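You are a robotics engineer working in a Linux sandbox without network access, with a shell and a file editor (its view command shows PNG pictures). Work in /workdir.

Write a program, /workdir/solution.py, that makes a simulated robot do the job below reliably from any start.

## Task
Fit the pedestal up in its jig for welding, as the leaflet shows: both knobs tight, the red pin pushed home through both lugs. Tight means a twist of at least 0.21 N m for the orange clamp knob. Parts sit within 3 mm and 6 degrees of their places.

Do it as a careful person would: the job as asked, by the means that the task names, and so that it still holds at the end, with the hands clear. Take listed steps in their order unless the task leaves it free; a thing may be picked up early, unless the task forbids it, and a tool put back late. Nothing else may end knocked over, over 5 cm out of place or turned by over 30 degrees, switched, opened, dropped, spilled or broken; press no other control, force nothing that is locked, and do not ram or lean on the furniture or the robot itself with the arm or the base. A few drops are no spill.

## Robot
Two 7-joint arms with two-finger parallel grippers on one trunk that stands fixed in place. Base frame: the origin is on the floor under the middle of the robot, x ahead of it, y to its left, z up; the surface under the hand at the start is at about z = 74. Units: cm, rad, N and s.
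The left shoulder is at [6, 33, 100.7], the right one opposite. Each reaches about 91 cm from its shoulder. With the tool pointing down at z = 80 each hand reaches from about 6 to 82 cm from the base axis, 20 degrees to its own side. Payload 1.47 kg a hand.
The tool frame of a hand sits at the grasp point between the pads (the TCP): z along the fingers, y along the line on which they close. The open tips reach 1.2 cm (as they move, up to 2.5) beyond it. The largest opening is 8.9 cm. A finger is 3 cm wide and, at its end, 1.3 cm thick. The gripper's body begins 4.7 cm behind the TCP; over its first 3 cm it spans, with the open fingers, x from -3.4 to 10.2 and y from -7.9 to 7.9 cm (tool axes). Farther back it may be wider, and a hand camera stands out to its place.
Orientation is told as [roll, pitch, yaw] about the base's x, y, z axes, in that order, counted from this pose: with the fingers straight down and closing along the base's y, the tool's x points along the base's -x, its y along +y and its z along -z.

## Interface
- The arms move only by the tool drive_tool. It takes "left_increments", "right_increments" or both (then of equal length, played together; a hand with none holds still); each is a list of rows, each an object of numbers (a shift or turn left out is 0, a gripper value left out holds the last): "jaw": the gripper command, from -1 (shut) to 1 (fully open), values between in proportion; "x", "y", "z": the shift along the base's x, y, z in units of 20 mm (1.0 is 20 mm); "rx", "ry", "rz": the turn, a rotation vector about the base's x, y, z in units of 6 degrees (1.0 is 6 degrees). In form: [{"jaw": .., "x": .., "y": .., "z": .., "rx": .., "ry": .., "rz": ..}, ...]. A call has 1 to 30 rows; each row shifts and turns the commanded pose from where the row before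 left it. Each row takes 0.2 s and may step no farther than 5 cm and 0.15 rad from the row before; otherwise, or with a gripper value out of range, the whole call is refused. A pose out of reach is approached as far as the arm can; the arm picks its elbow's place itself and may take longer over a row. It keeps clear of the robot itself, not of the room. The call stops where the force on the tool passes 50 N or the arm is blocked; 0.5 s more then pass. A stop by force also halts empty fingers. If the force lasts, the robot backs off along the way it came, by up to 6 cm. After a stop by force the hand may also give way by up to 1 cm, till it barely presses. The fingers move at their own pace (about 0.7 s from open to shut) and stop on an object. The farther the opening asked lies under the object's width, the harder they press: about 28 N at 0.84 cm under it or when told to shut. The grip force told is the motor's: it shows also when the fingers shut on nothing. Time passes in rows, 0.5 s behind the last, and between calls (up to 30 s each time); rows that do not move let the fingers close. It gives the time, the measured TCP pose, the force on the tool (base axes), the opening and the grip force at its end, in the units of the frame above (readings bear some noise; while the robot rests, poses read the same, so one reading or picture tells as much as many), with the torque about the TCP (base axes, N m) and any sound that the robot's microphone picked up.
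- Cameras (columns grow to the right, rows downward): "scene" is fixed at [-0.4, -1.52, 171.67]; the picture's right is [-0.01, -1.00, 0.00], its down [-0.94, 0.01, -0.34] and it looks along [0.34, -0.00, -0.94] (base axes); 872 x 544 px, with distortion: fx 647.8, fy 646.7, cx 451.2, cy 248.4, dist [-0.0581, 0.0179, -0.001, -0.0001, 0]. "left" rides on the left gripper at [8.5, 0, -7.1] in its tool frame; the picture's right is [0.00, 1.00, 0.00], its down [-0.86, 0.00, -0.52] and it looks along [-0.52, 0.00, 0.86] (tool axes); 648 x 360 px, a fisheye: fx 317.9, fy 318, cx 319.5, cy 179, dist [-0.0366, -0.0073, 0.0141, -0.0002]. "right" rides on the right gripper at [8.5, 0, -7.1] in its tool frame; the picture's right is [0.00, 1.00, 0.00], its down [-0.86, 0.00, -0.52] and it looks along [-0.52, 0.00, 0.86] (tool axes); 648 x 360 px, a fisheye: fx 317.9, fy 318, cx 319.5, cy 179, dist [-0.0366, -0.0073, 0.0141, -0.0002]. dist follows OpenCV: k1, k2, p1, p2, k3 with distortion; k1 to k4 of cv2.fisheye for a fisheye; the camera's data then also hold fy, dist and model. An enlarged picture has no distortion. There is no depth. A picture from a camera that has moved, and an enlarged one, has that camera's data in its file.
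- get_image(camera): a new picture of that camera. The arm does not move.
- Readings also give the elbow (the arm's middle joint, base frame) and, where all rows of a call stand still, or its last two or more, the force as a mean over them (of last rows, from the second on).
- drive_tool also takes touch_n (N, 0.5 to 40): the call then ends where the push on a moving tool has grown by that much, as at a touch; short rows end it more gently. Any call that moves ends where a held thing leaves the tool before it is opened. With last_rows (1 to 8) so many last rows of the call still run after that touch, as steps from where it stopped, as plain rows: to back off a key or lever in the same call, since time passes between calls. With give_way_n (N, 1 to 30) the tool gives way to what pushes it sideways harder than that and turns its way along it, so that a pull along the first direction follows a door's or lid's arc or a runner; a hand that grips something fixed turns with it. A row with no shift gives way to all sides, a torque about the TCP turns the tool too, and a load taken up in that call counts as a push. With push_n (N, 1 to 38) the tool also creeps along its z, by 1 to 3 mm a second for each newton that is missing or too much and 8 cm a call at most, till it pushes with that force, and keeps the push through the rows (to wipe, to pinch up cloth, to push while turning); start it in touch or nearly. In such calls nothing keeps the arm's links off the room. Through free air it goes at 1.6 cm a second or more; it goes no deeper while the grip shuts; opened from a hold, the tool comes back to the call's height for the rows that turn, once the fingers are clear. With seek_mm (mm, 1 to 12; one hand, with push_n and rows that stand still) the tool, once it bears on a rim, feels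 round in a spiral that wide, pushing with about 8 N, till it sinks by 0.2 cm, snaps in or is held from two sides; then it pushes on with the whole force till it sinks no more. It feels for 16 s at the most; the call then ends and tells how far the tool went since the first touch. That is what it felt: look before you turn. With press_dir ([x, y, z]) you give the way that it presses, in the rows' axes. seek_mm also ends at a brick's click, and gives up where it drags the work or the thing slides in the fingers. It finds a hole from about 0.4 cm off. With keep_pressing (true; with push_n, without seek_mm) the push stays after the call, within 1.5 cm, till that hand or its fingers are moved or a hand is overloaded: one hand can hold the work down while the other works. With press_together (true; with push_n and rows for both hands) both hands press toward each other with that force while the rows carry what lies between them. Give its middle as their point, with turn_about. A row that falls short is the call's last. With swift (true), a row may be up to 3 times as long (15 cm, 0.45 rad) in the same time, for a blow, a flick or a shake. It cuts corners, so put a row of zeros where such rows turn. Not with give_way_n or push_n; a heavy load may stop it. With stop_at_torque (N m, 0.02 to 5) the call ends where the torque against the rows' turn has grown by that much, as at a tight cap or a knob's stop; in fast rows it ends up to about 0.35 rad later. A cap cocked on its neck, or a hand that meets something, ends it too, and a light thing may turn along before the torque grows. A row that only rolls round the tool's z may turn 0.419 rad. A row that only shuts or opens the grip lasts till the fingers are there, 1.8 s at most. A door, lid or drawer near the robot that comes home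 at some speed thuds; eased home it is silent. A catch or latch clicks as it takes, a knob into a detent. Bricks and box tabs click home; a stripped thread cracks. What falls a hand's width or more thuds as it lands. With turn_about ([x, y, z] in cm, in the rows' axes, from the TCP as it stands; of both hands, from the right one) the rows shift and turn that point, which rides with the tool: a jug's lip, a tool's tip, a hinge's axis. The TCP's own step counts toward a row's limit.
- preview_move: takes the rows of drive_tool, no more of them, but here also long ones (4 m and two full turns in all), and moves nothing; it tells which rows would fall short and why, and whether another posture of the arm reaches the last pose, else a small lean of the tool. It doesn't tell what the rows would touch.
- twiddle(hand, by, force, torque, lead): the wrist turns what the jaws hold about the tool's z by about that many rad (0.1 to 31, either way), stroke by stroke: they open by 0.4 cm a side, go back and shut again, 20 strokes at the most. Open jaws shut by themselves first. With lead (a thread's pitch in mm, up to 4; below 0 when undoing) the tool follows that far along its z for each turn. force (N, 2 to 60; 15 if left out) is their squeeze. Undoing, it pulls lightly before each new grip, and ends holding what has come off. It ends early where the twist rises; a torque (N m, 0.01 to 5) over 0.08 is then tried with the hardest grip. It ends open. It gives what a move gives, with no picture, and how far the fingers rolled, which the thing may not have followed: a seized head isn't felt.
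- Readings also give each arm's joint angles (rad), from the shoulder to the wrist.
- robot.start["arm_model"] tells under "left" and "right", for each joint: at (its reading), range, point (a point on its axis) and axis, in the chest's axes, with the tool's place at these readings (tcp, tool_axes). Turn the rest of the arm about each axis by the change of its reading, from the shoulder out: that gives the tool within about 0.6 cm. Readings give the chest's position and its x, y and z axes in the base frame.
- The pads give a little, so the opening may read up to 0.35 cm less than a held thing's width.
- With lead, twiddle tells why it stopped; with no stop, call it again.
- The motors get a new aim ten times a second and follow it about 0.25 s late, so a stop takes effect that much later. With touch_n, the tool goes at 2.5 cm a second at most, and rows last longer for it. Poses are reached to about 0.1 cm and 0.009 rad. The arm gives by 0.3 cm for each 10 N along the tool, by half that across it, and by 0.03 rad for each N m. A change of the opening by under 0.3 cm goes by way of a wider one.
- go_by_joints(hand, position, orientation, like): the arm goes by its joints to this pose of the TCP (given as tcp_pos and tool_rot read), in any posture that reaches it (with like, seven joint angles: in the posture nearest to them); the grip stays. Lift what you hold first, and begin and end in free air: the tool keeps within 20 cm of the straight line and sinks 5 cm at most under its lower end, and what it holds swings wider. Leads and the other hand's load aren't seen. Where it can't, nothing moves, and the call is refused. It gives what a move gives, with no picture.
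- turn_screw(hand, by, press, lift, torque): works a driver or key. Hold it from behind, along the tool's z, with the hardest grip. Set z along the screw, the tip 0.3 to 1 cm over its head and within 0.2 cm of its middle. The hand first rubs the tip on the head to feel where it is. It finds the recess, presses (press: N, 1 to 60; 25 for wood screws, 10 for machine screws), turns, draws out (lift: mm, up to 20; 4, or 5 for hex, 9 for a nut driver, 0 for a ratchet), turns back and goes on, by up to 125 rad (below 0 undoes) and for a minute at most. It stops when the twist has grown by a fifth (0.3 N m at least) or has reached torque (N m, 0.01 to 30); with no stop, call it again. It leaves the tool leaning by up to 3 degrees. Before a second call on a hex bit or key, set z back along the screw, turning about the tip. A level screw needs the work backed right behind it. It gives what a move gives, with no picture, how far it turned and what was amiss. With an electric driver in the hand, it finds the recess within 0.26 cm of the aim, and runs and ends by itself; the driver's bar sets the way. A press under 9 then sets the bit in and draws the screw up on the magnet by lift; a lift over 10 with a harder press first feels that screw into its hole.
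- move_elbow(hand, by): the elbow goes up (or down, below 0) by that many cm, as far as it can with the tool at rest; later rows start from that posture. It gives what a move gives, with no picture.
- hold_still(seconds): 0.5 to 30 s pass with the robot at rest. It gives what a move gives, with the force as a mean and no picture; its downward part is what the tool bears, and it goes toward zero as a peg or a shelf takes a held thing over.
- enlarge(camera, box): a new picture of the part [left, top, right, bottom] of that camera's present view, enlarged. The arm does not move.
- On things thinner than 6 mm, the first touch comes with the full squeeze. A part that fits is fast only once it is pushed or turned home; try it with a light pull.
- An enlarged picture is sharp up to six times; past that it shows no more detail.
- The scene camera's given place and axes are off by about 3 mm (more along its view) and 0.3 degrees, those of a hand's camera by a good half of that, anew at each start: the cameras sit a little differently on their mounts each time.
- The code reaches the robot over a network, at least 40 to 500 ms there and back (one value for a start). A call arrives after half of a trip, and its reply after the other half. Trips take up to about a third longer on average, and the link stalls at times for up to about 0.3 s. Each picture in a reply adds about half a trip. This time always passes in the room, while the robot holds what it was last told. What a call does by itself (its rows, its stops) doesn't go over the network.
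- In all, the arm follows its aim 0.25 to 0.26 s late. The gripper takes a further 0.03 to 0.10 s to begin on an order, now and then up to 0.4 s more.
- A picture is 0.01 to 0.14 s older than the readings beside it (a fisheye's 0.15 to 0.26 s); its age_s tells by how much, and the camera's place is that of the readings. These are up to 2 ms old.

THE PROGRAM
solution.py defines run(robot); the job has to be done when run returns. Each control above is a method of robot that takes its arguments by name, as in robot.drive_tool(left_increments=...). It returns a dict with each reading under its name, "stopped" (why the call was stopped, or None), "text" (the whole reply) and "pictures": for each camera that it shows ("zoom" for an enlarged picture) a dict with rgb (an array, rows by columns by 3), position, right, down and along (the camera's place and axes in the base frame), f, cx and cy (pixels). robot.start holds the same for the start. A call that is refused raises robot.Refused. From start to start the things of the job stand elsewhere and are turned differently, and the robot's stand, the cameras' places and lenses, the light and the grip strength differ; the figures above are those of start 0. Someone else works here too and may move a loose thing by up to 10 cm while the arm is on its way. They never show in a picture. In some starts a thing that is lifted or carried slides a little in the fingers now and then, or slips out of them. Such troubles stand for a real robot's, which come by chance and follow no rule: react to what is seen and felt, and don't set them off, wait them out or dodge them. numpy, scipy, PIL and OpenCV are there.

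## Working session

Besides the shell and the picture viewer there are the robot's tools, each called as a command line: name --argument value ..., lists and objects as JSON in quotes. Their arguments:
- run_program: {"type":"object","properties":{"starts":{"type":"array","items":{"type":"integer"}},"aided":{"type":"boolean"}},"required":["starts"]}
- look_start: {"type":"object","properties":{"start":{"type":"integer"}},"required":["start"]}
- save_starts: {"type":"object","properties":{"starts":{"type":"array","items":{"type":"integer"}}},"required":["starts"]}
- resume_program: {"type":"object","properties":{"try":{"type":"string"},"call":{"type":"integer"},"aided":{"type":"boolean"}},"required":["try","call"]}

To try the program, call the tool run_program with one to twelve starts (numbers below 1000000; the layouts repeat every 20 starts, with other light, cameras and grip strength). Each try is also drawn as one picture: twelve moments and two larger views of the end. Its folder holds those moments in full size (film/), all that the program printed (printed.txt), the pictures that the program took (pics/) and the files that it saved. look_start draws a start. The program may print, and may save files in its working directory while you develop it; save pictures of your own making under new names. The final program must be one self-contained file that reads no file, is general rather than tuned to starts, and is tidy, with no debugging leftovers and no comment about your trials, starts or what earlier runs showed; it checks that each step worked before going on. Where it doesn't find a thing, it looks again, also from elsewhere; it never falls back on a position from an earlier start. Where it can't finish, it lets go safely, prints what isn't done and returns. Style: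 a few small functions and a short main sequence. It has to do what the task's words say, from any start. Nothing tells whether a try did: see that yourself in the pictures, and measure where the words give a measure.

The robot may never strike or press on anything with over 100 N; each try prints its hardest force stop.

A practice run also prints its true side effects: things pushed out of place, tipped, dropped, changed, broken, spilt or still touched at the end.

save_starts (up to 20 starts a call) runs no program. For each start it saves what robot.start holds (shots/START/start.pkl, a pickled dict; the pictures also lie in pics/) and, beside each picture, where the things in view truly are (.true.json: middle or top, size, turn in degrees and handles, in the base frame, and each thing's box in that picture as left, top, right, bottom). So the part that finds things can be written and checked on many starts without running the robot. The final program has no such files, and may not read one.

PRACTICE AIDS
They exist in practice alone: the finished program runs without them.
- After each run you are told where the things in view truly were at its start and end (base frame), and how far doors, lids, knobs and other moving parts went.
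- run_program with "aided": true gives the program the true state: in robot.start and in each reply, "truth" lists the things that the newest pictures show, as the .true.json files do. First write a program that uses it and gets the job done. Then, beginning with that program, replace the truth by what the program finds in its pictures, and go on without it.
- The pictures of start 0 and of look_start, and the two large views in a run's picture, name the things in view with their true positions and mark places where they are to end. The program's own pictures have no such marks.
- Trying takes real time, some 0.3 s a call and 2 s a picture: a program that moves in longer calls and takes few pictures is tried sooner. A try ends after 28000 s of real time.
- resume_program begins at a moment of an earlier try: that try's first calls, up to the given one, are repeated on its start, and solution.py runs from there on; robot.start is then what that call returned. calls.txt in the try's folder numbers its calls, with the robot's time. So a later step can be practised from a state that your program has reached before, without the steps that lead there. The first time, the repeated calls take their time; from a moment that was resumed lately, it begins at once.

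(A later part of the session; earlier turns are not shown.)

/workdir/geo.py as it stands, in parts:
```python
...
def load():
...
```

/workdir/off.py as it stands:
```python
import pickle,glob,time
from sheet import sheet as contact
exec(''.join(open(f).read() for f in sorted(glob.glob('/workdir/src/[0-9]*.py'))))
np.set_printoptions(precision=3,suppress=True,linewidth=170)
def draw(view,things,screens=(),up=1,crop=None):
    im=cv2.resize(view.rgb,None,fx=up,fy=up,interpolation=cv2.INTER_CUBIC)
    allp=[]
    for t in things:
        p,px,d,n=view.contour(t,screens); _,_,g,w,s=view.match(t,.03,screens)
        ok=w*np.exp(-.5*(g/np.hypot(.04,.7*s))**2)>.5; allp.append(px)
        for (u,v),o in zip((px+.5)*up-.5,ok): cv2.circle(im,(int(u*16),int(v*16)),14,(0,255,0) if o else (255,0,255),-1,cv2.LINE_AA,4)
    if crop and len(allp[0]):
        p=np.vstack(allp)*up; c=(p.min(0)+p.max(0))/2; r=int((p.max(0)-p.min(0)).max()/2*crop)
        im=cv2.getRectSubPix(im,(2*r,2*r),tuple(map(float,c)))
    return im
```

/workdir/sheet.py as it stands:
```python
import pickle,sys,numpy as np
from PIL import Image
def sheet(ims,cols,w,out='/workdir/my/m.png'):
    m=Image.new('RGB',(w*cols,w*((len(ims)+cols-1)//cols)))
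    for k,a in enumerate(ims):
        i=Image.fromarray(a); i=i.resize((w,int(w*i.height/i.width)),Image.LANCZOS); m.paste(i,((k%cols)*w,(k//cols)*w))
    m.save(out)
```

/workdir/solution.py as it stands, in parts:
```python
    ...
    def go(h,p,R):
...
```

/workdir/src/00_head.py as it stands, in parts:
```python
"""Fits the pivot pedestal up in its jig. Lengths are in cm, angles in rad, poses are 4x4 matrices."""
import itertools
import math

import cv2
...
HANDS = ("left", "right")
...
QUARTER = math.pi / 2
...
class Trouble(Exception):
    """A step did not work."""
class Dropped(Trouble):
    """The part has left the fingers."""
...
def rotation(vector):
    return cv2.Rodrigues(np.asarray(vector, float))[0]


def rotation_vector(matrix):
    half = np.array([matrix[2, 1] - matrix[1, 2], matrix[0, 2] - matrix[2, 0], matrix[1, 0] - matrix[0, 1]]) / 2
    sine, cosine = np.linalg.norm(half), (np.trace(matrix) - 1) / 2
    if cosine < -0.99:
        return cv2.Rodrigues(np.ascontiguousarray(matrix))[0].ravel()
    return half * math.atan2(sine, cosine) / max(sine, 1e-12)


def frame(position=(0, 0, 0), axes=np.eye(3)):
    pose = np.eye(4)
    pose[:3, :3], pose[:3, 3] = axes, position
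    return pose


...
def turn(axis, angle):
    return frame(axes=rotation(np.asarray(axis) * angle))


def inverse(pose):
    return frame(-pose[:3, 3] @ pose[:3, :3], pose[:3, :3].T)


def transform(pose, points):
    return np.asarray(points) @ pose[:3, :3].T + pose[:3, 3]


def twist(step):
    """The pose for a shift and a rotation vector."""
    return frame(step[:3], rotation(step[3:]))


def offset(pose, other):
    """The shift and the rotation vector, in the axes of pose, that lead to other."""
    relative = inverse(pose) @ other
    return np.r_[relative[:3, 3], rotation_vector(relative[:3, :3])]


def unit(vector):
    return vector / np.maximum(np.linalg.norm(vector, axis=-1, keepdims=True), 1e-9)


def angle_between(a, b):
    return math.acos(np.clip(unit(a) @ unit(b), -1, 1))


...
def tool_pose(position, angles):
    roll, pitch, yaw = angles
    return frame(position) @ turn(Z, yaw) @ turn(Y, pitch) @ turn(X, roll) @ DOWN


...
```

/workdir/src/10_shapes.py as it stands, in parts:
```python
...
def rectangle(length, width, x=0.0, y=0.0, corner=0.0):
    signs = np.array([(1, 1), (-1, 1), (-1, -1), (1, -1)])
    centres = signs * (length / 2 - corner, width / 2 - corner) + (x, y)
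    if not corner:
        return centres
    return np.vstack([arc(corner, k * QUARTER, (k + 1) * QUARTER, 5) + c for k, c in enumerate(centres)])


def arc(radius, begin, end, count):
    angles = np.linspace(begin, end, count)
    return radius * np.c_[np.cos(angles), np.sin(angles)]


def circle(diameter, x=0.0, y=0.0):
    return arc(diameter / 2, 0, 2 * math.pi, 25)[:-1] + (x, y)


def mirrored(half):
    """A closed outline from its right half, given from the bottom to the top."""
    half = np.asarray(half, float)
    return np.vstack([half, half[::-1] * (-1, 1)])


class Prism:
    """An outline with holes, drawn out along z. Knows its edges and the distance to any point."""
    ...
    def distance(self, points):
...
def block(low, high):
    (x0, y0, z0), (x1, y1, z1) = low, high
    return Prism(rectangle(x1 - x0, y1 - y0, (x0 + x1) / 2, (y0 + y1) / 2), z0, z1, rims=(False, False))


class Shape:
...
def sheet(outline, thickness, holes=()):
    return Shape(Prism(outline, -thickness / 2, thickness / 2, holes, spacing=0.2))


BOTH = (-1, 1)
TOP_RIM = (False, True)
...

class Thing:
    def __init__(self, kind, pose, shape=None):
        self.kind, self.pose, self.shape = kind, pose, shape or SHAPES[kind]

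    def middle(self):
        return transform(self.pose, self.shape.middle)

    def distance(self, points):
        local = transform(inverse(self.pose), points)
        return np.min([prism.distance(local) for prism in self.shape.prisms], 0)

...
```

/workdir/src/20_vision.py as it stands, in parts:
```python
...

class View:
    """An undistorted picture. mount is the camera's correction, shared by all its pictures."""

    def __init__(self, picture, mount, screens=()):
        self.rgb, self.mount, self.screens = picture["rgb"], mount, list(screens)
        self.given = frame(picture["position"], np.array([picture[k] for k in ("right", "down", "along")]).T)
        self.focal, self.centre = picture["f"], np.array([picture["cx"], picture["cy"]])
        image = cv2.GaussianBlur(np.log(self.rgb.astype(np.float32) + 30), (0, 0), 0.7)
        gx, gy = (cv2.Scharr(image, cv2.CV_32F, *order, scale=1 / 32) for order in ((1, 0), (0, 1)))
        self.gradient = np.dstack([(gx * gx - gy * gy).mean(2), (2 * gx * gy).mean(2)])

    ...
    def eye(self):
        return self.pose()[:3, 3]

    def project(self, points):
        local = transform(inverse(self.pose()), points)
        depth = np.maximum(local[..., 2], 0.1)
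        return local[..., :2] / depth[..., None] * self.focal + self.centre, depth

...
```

View /workdir/my/m.png

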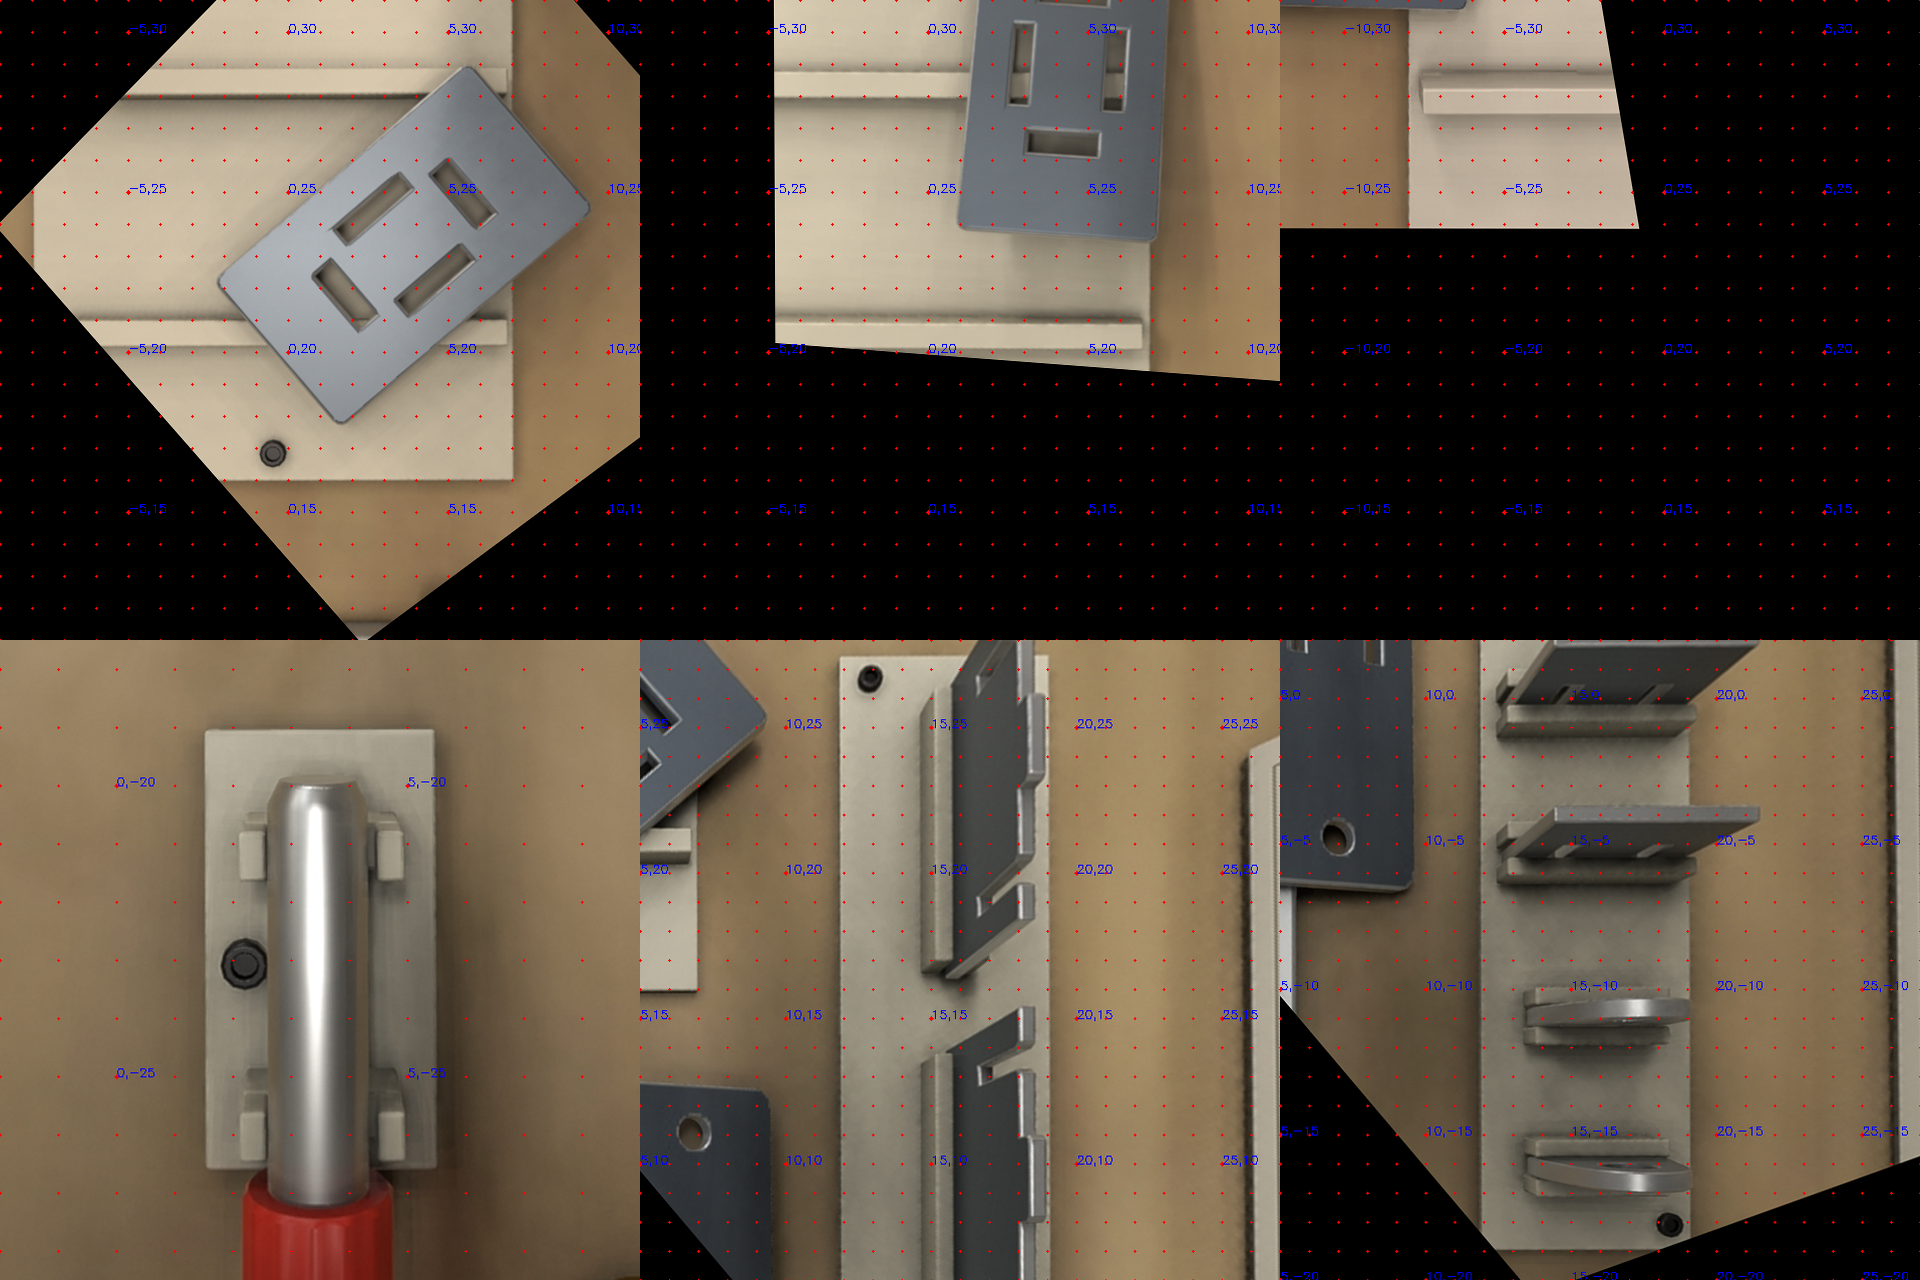

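```bash
cd /workdir && python3 - <<'E'
s=open('src/10_shapes.py').read()
a=s.index('BOTH = (-1, 1)'); b=s.index('class Thing:')
new='''def slab(length, width, top, x=0.0, y=0.0, bottom=0.0):
    return Prism(rectangle(length, width, x, y), bottom, top, rims=TOP_RIM)


def bolt(x, y, level):
    return Prism(circle(0.84, x, y), level, level + 0.18, rims=TOP_RIM)


BOTH = (-1, 1)
TOP_RIM = (False, True)
STUD_X, WEB_Y, RIB_X, LUG_X = 8.0, 1.4, 3.42, 2.3
PLATE, WEB_HEIGHT, TAB, EYE_HEIGHT, STUD_HEIGHT, PIN_LENGTH = 0.6, 5.0, 0.55, 2.5, 2.3, 6.6
PAD_Z, BASE_Z, PITCH_MM = 2.36, 0.4, 1.5
STANDING = turn(X, QUARTER)
ACROSS = turn(Z, QUARTER) @ STANDING

# Sheets lie in their xy plane, with y up once they stand. The knob's and the pin's z points to the head.
SHAPES = {
    "foot plate": sheet(rectangle(19.13, 5.74, corner=0.45), PLATE,
                        [rectangle(4.05, 0.63, y=s * WEB_Y) for s in BOTH] + [circle(1.12, s * STUD_X) for s in BOTH]),
    "top plate": sheet(rectangle(9.93, 5.74, corner=0.25), PLATE,
                       [rectangle(2.55, 0.63, y=s * WEB_Y) for s in BOTH]
                       + [rectangle(0.73, 2.12, x=s * LUG_X) for s in BOTH]),
    "web": sheet(mirrored([(1.81, -TAB), (1.96, -0.4), (1.96, 0), (4.8, 0), (4.8, 5), (3.9, 5), (3.75, 4.85),
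                           (3.75, 2.45), (3.09, 2.45), (3.09, 4.85), (2.94, 5), (1.2, 5), (1.2, 5.4), (1.05, 5.55)]), 0.5),
    "rib": sheet(mirrored([(0.92, 0), (1.07, 0.15), (1.07, 2.55), (1.73, 2.55), (1.73, 0.15), (1.88, 0),
                           (2.9, 0), (2.9, 5)]), 0.5),
    "lug": sheet(mirrored(np.vstack([[(0.85, -TAB), (1, -0.4), (1, 0), (2.2, 0), (2.2, 0.7)],
                                     arc(1.8, 0.25, 1.44, 6) + (0, EYE_HEIGHT)])), 0.6, [circle(1.8, y=EYE_HEIGHT)]),
    "knob": Shape(Prism(circle(2.0), 0, 1.6, spacing=0.15), Prism(circle(3.16), 1.6, 3.2, spacing=0.15)),
    "pin": Shape(Prism(circle(1.6), -6.2, 0, spacing=0.15), Prism(circle(1.2), -PIN_LENGTH, -6.2, spacing=0.15),
                 Prism(circle(2.36), 0, 2.2, spacing=0.15)),
    "jig": Shape(slab(22.87, 10.86, -1.03, bottom=-PAD_Z),
                 *[Prism(rectangle(4.37, 4.8, s * STUD_X), -1.03, 0, rims=TOP_RIM, spacing=0.15) for s in BOTH],
                 *[Prism(circle(0.82, s * STUD_X), 0, STUD_HEIGHT - 0.04, rims=TOP_RIM, spacing=0.15) for s in BOTH],
                 *[bolt(s * 10.4, t * 4.4, -1.03) for s in BOTH for t in BOTH]),
    "tray": Shape(slab(17, 15, BASE_Z), *[slab(0.8, 14.4, 1.4, s * 3.9) for s in BOTH],
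                  *[bolt(s * 7.7, 0, BASE_Z) for s in BOTH]),
    "rack": Shape(slab(46.5, 7.2, BASE_Z), *[bolt(s * 22.45, s * 2.75, BASE_Z) for s in BOTH],
                  *[slab(9.2, 0.5, 1.7, x, s * 0.58) for x in (4.65, 16.65) for s in BOTH],
                  *[slab(0.5, length, 1.7, x + s * 0.6) for s in BOTH
                    for x, length in ((-4.85, 5.8), (-9.85, 5.8), (-15.35, 4.4), (-20.35, 4.4))]),
    "pin rest": Shape(slab(7.5, 3.9, BASE_Z), *[slab(0.8, 2.6, 2.4, x) for x in (-2.8, 1.7)]),
    "leaflet": Shape(Prism([(0, 0), (18.5, 0), (18.5, 26.5)], -21, 21, spacing=0.5)),
}


'''
s=s[:a]+new+s[b:]
open('src/10_shapes.py','w').write(s)
s=open('src/00_head.py').read()
s=s.replace('import itertools\nimport math\n','import functools\nimport itertools\nimport math\nfrom collections import namedtuple\n')
open('src/00_head.py','w').write(s)
E
cat > src/30_arm.py <<'E'
# ---------------------------------------------------------------- the arms

OPEN = 8.9


def tip_reach(width):
    """How far the fingertips stand beyond the TCP at this opening."""
    return float(np.interp(width, (0, 2, 4, 5.8, 7, OPEN), (2.46, 2.54, 2.40, 2.15, 1.89, 1.22)))


def surface(prism, spacing):
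    axes = [np.linspace(a, b, math.ceil((b - a) / spacing) + 1) for a, b in zip(prism.low, prism.high)]
    points = np.array(list(itertools.product(*axes)))
    return points[np.abs(prism.distance(points)) < 0.01]


@functools.lru_cache(None)
def gripper(width):
    """The gripper's shape in the tool frame, points on it, and the room that each point needs."""
    tip, inner = tip_reach(width), width / 2
    steps = [(0.7, 0.3, 0), (1.05, 0.75, 0.3), (1.4, 4.0, 0.75), (2.8, tip + 4.7, 4.0)]
    fingers = [block((-1.6, min(s * inner, s * (inner + thick)), tip - top),
                     (1.6, max(s * inner, s * (inner + thick)), tip - bottom))
               for thick, top, bottom in steps for s in BOTH]
    body = [block((-2.2, -7.9, -12), (2.2, 7.9, -4.7)), block((-4.5, -4.5, -24), (4.5, 4.5, -7.7)),
            block((-3.4, -4, -7.7), (3.4, 4, -4.7)), block((4.5, -2.8, -12), (10.2, 2.8, -4.7))]
    fine, coarse = np.vstack([surface(p, 0.6) for p in fingers]), np.vstack([surface(p, 2.0) for p in body])
    return Shape(*fingers, *body), np.vstack([fine, coarse]), np.r_[[0.05] * len(fine), [1.0] * len(coarse)]


def line(start, goal, step, spin=0.0):
    """Poses from start to goal, at most step apart, with a further roll of spin about the tool's z."""
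    way = offset(start, goal)
    roll = way[3:] + spin * Z
    count = max(1, math.ceil(max(np.linalg.norm(way[:3]) / step, np.linalg.norm(roll) / min(0.12, step / 12))))
    return [start @ twist(way * k / count) @ turn(Z, spin * k / count) for k in range(1, count + 1)]


class Arm:
    """An arm with its gripper and camera. All arms share one dict of the latest readings."""

    def __init__(self, robot, readings, hand):
        self.robot, self.readings, self.hand = robot, readings, hand
        self.side = 1 if hand == "left" else -1
        model, chest = readings["arm_model"][hand], frame(readings["chest position"], np.array(readings["chest axes"]).T)
        self.zero, (self.lowest, self.highest) = np.array(model["at"]), np.array(model["range"]).T
        self.pivots, self.axes = transform(chest, model["point"]), unit(np.array(model["axis"]) @ chest[:3, :3].T)
        self.zero_pose = chest @ frame(model["tcp"], np.array(model["tool_axes"]).T)
        self.lens = readings["pictures"][hand]
        self.camera, self.mount = inverse(self.pose) @ camera_pose(self.lens), np.eye(4)
        self.load = self.grip = None

    @property
    def pose(self):
        return tool_pose(self.readings[self.hand + "_tcp_pos"], self.readings[self.hand + "_tool_rot"])

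    @property
    def width(self):
        return self.readings[self.hand + "_width"]

    @property
    def joints(self):
        return np.array(self.readings[self.hand + "_joint angles"])

    def body(self):
        return Thing("gripper", self.pose, gripper(round(self.width, 1))[0])

    def chain(self, joints):
        """The tool's pose and the joints' pivots and axes at these angles."""
        moved, pivots, axes = np.eye(4), [], []
        for pivot, axis, angle in zip(self.pivots, self.axes, joints - self.zero):
            pivots.append(transform(moved, pivot))
            axes.append(moved[:3, :3] @ axis)
            turned = rotation(axis * angle)
            moved = moved @ frame(pivot - turned @ pivot, turned)
        return moved @ self.zero_pose, np.array(pivots), np.array(axes)

    def solve(self, pose, seed=None):
        """Joint angles with the elbow up that reach the pose well within their ranges, or None."""
        joints, free = np.array([0, 0, 0, 1.9, 0, 1.2, 0] if seed is None else seed, float), [0, 1, 3, 4, 5, 6]
        for _ in range(25):
            tool, pivots, axes = self.chain(joints)
            error = np.r_[(pose - tool)[:3, 3] / 30, rotation_vector(pose[:3, :3] @ tool[:3, :3].T)]
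            if np.linalg.norm(error) < 0.003:
                if seed is None:
                    joints[6] = math.remainder(joints[6], 2 * math.pi)
                within = (joints > self.lowest + 0.12).all() and (joints < self.highest - 0.12).all()
                return joints if within and joints[3] > 0.55 else None
            jacobian = np.c_[np.cross(axes, tool[:3, 3] - pivots) / 30, axes].T[:, free]
            step = jacobian.T @ np.linalg.solve(jacobian @ jacobian.T + 0.001 * np.eye(6), error)
            joints[free] += step * min(1, 0.7 / np.abs(step).max())
        return None

    def links(self, joints):
        """Points along the middle of the arm's links."""
        pivots = self.chain(joints)[1]
        return np.vstack([np.linspace(a, b, 5) for a, b in zip(pivots[1:], pivots[2:])])

    def sweep(self, start, goal, step):
        """Poses and joint angles from start to goal, the way round that the wrist can go. None if there is none."""
        for spin in (0, 2 * math.pi, -2 * math.pi):
            poses, postures = line(start, goal, step, spin), [self.joints * (1, 1, 0, 1, 1, 1, 1)]
            for pose in poses:
                postures.append(self.solve(pose, postures[-1]))
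                if postures[-1] is None:
                    break
            else:
                return poses, postures[1:]
        return None

    def call(self, control, **arguments):
        reply = getattr(self.robot, control)(**arguments)
        self.readings.update(reply)
        return reply

    def drive(self, poses, **options):
        """Drives through the poses. Returns why the arm was stopped, or None."""
        rows = []
        for a, b in zip([self.pose] + poses, poses):
            steps = np.r_[(b - a)[:3, 3] / 2, rotation_vector(b[:3, :3] @ a[:3, :3].T) / math.radians(6)]
            rows.append(dict(zip(("x", "y", "z", "rx", "ry", "rz"), steps.tolist())))
        for k in range(0, len(rows), 30):
            stopped = self.call("drive_tool", **{self.hand + "_increments": rows[k:k + 30]}, **options)["stopped"]
            self.check_load()
            if stopped:
                return stopped
        return None

    def move(self, goal, step=2.0, **options):
        return self.drive(line(self.pose, goal, step), **options)

    def settle(self, goal, tolerance=0.04):
        """Corrects the pose until it is within tolerance across the tool, 5 cm out along the fingers."""
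        for _ in range(6):
            error = offset(self.pose, goal)
            if np.linalg.norm((error[:3] + np.cross(error[3:], 5 * Z)) * (1, 1, 0.4)) < tolerance \
                    and np.linalg.norm(error[3:]) < tolerance / 5:
                return
            self.move(goal, 1.0)

    def set_opening(self, width):
        self.call("drive_tool", **{self.hand + "_increments": [{"jaw": min(2 * width / OPEN - 1, 1.0)}]})

    def check_load(self):
        if self.load:
            self.load.pose = self.pose @ inverse(self.grip.pose)
            if self.width < max(self.grip.width - 0.8, self.grip.width / 2):
                part, self.load = self.load, None
                raise Dropped(f"the {part.kind} slipped out of the fingers")

    def look(self, point, radius, screens=()):
        """An enlarged picture of what lies within radius of the point."""
        self.call("hold_still", seconds=0.5)
        self.check_load()
        local = transform(inverse(self.pose @ self.camera), point)
        middle = unit(local[:2]) * angle_between(local, Z) * self.lens["f"] + (self.lens["cx"], self.lens["cy"])
        half = max(math.atan(radius / np.linalg.norm(local)) * self.lens["f"], 54)
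        box = np.clip([middle - half, middle + half], 0, self.lens["rgb"].shape[1::-1]).astype(int)
        if (box[1] - box[0]).min() < 20:
            raise Trouble("the place to look at is outside the picture")
        picture = self.robot.enlarge(camera=self.hand, box=box.ravel().tolist())["pictures"]["zoom"]
        return View(picture, self.mount, screens)


E
python3 - <<'E'
s=open('/workdir/src/20_vision.py').read()
s=s.replace('''class View:''','''def camera_pose(picture):
    return frame(picture["position"], np.array([picture[k] for k in ("right", "down", "along")]).T)


class View:''').replace('''self.given = frame(picture["position"], np.array([picture[k] for k in ("right", "down", "along")]).T)
''','''self.given = camera_pose(picture)
''')
open('/workdir/src/20_vision.py','w').write(s)
E
cat > t6.py <<'E'
from off import *
L=pickle.load(open('runs/005_start7/log.pkl','rb')); st=pickle.load(open('shots/7/start.pkl','rb'))
print([k for k in st if 'left' in k or '_' not in k]); print(np.array(st['arm_model']['right']['range']).T)
ims=[]
for s in (0,3,7,12):
    st=pickle.load(open(f'shots/{s}/start.pkl','rb')); P=st['pictures']['scene']; im=cv2.resize(P['rgb'],None,fx=2,fy=2); C=camera_pose(P)
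    for h in HANDS:
        a=Arm(None,st,h); sh,pts,_=gripper(8.9)
        for pp,col,r in((transform(a.pose,pts),(0,255,0),1),(a.links(a.joints),(255,0,0),5)):
            q=transform(inverse(C),pp); xy=q[:,:2]/q[:,2:]; r2=(xy**2).sum(1)[:,None]; uv=xy*(1+P['dist'][0]*r2+P['dist'][1]*r2**2)*P['f']+[P['cx'],P['cy']]
            for u in uv*2: cv2.circle(im,tuple(map(int,u)),r,col,-1)
    ims.append(im[:872,400:1272])
l=[l for l in L if l['tag']=='held'][0]; v=View(l['pic'],np.eye(4)); im=l['pic']['rgb'].copy(); l2=[l for l in L if l['tag']=='held'][1]
v=View(l2['pic'],np.eye(4)); im=l2['pic']['rgb'].copy()
for u in v.project(transform(frame(*l2['other']),gripper(.5)[1]))[0]: cv2.circle(im,tuple(map(int,u)),1,(0,255,0),-1)
contact(ims+[im],3,640); print(len(pts))
t=time.time(); print(a.solve(tool_pose([40,-10,85],[0,0,1.5])),time.time()-t)
E
python3 t6.py
```

```text
['stopped', 'text', 't', 'left_tcp_pos', 'left_tool_rot', 'left_force', 'left_ft_torque', 'left_width', 'left_grasp_force', 'left_joint angles', 'left_elbow', 'chest position', 'chest axes', 'pictures']
[[-3.054 -2.025 -3.054 -0.052 -3.054 -1.658 -3.054]
 [ 3.054  2.059  3.054  3.159  3.054  3.107  3.054]]
1264
[ 0.595 -0.014  0.     2.426 -0.     0.729  2.236] 0.004762887954711914
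```

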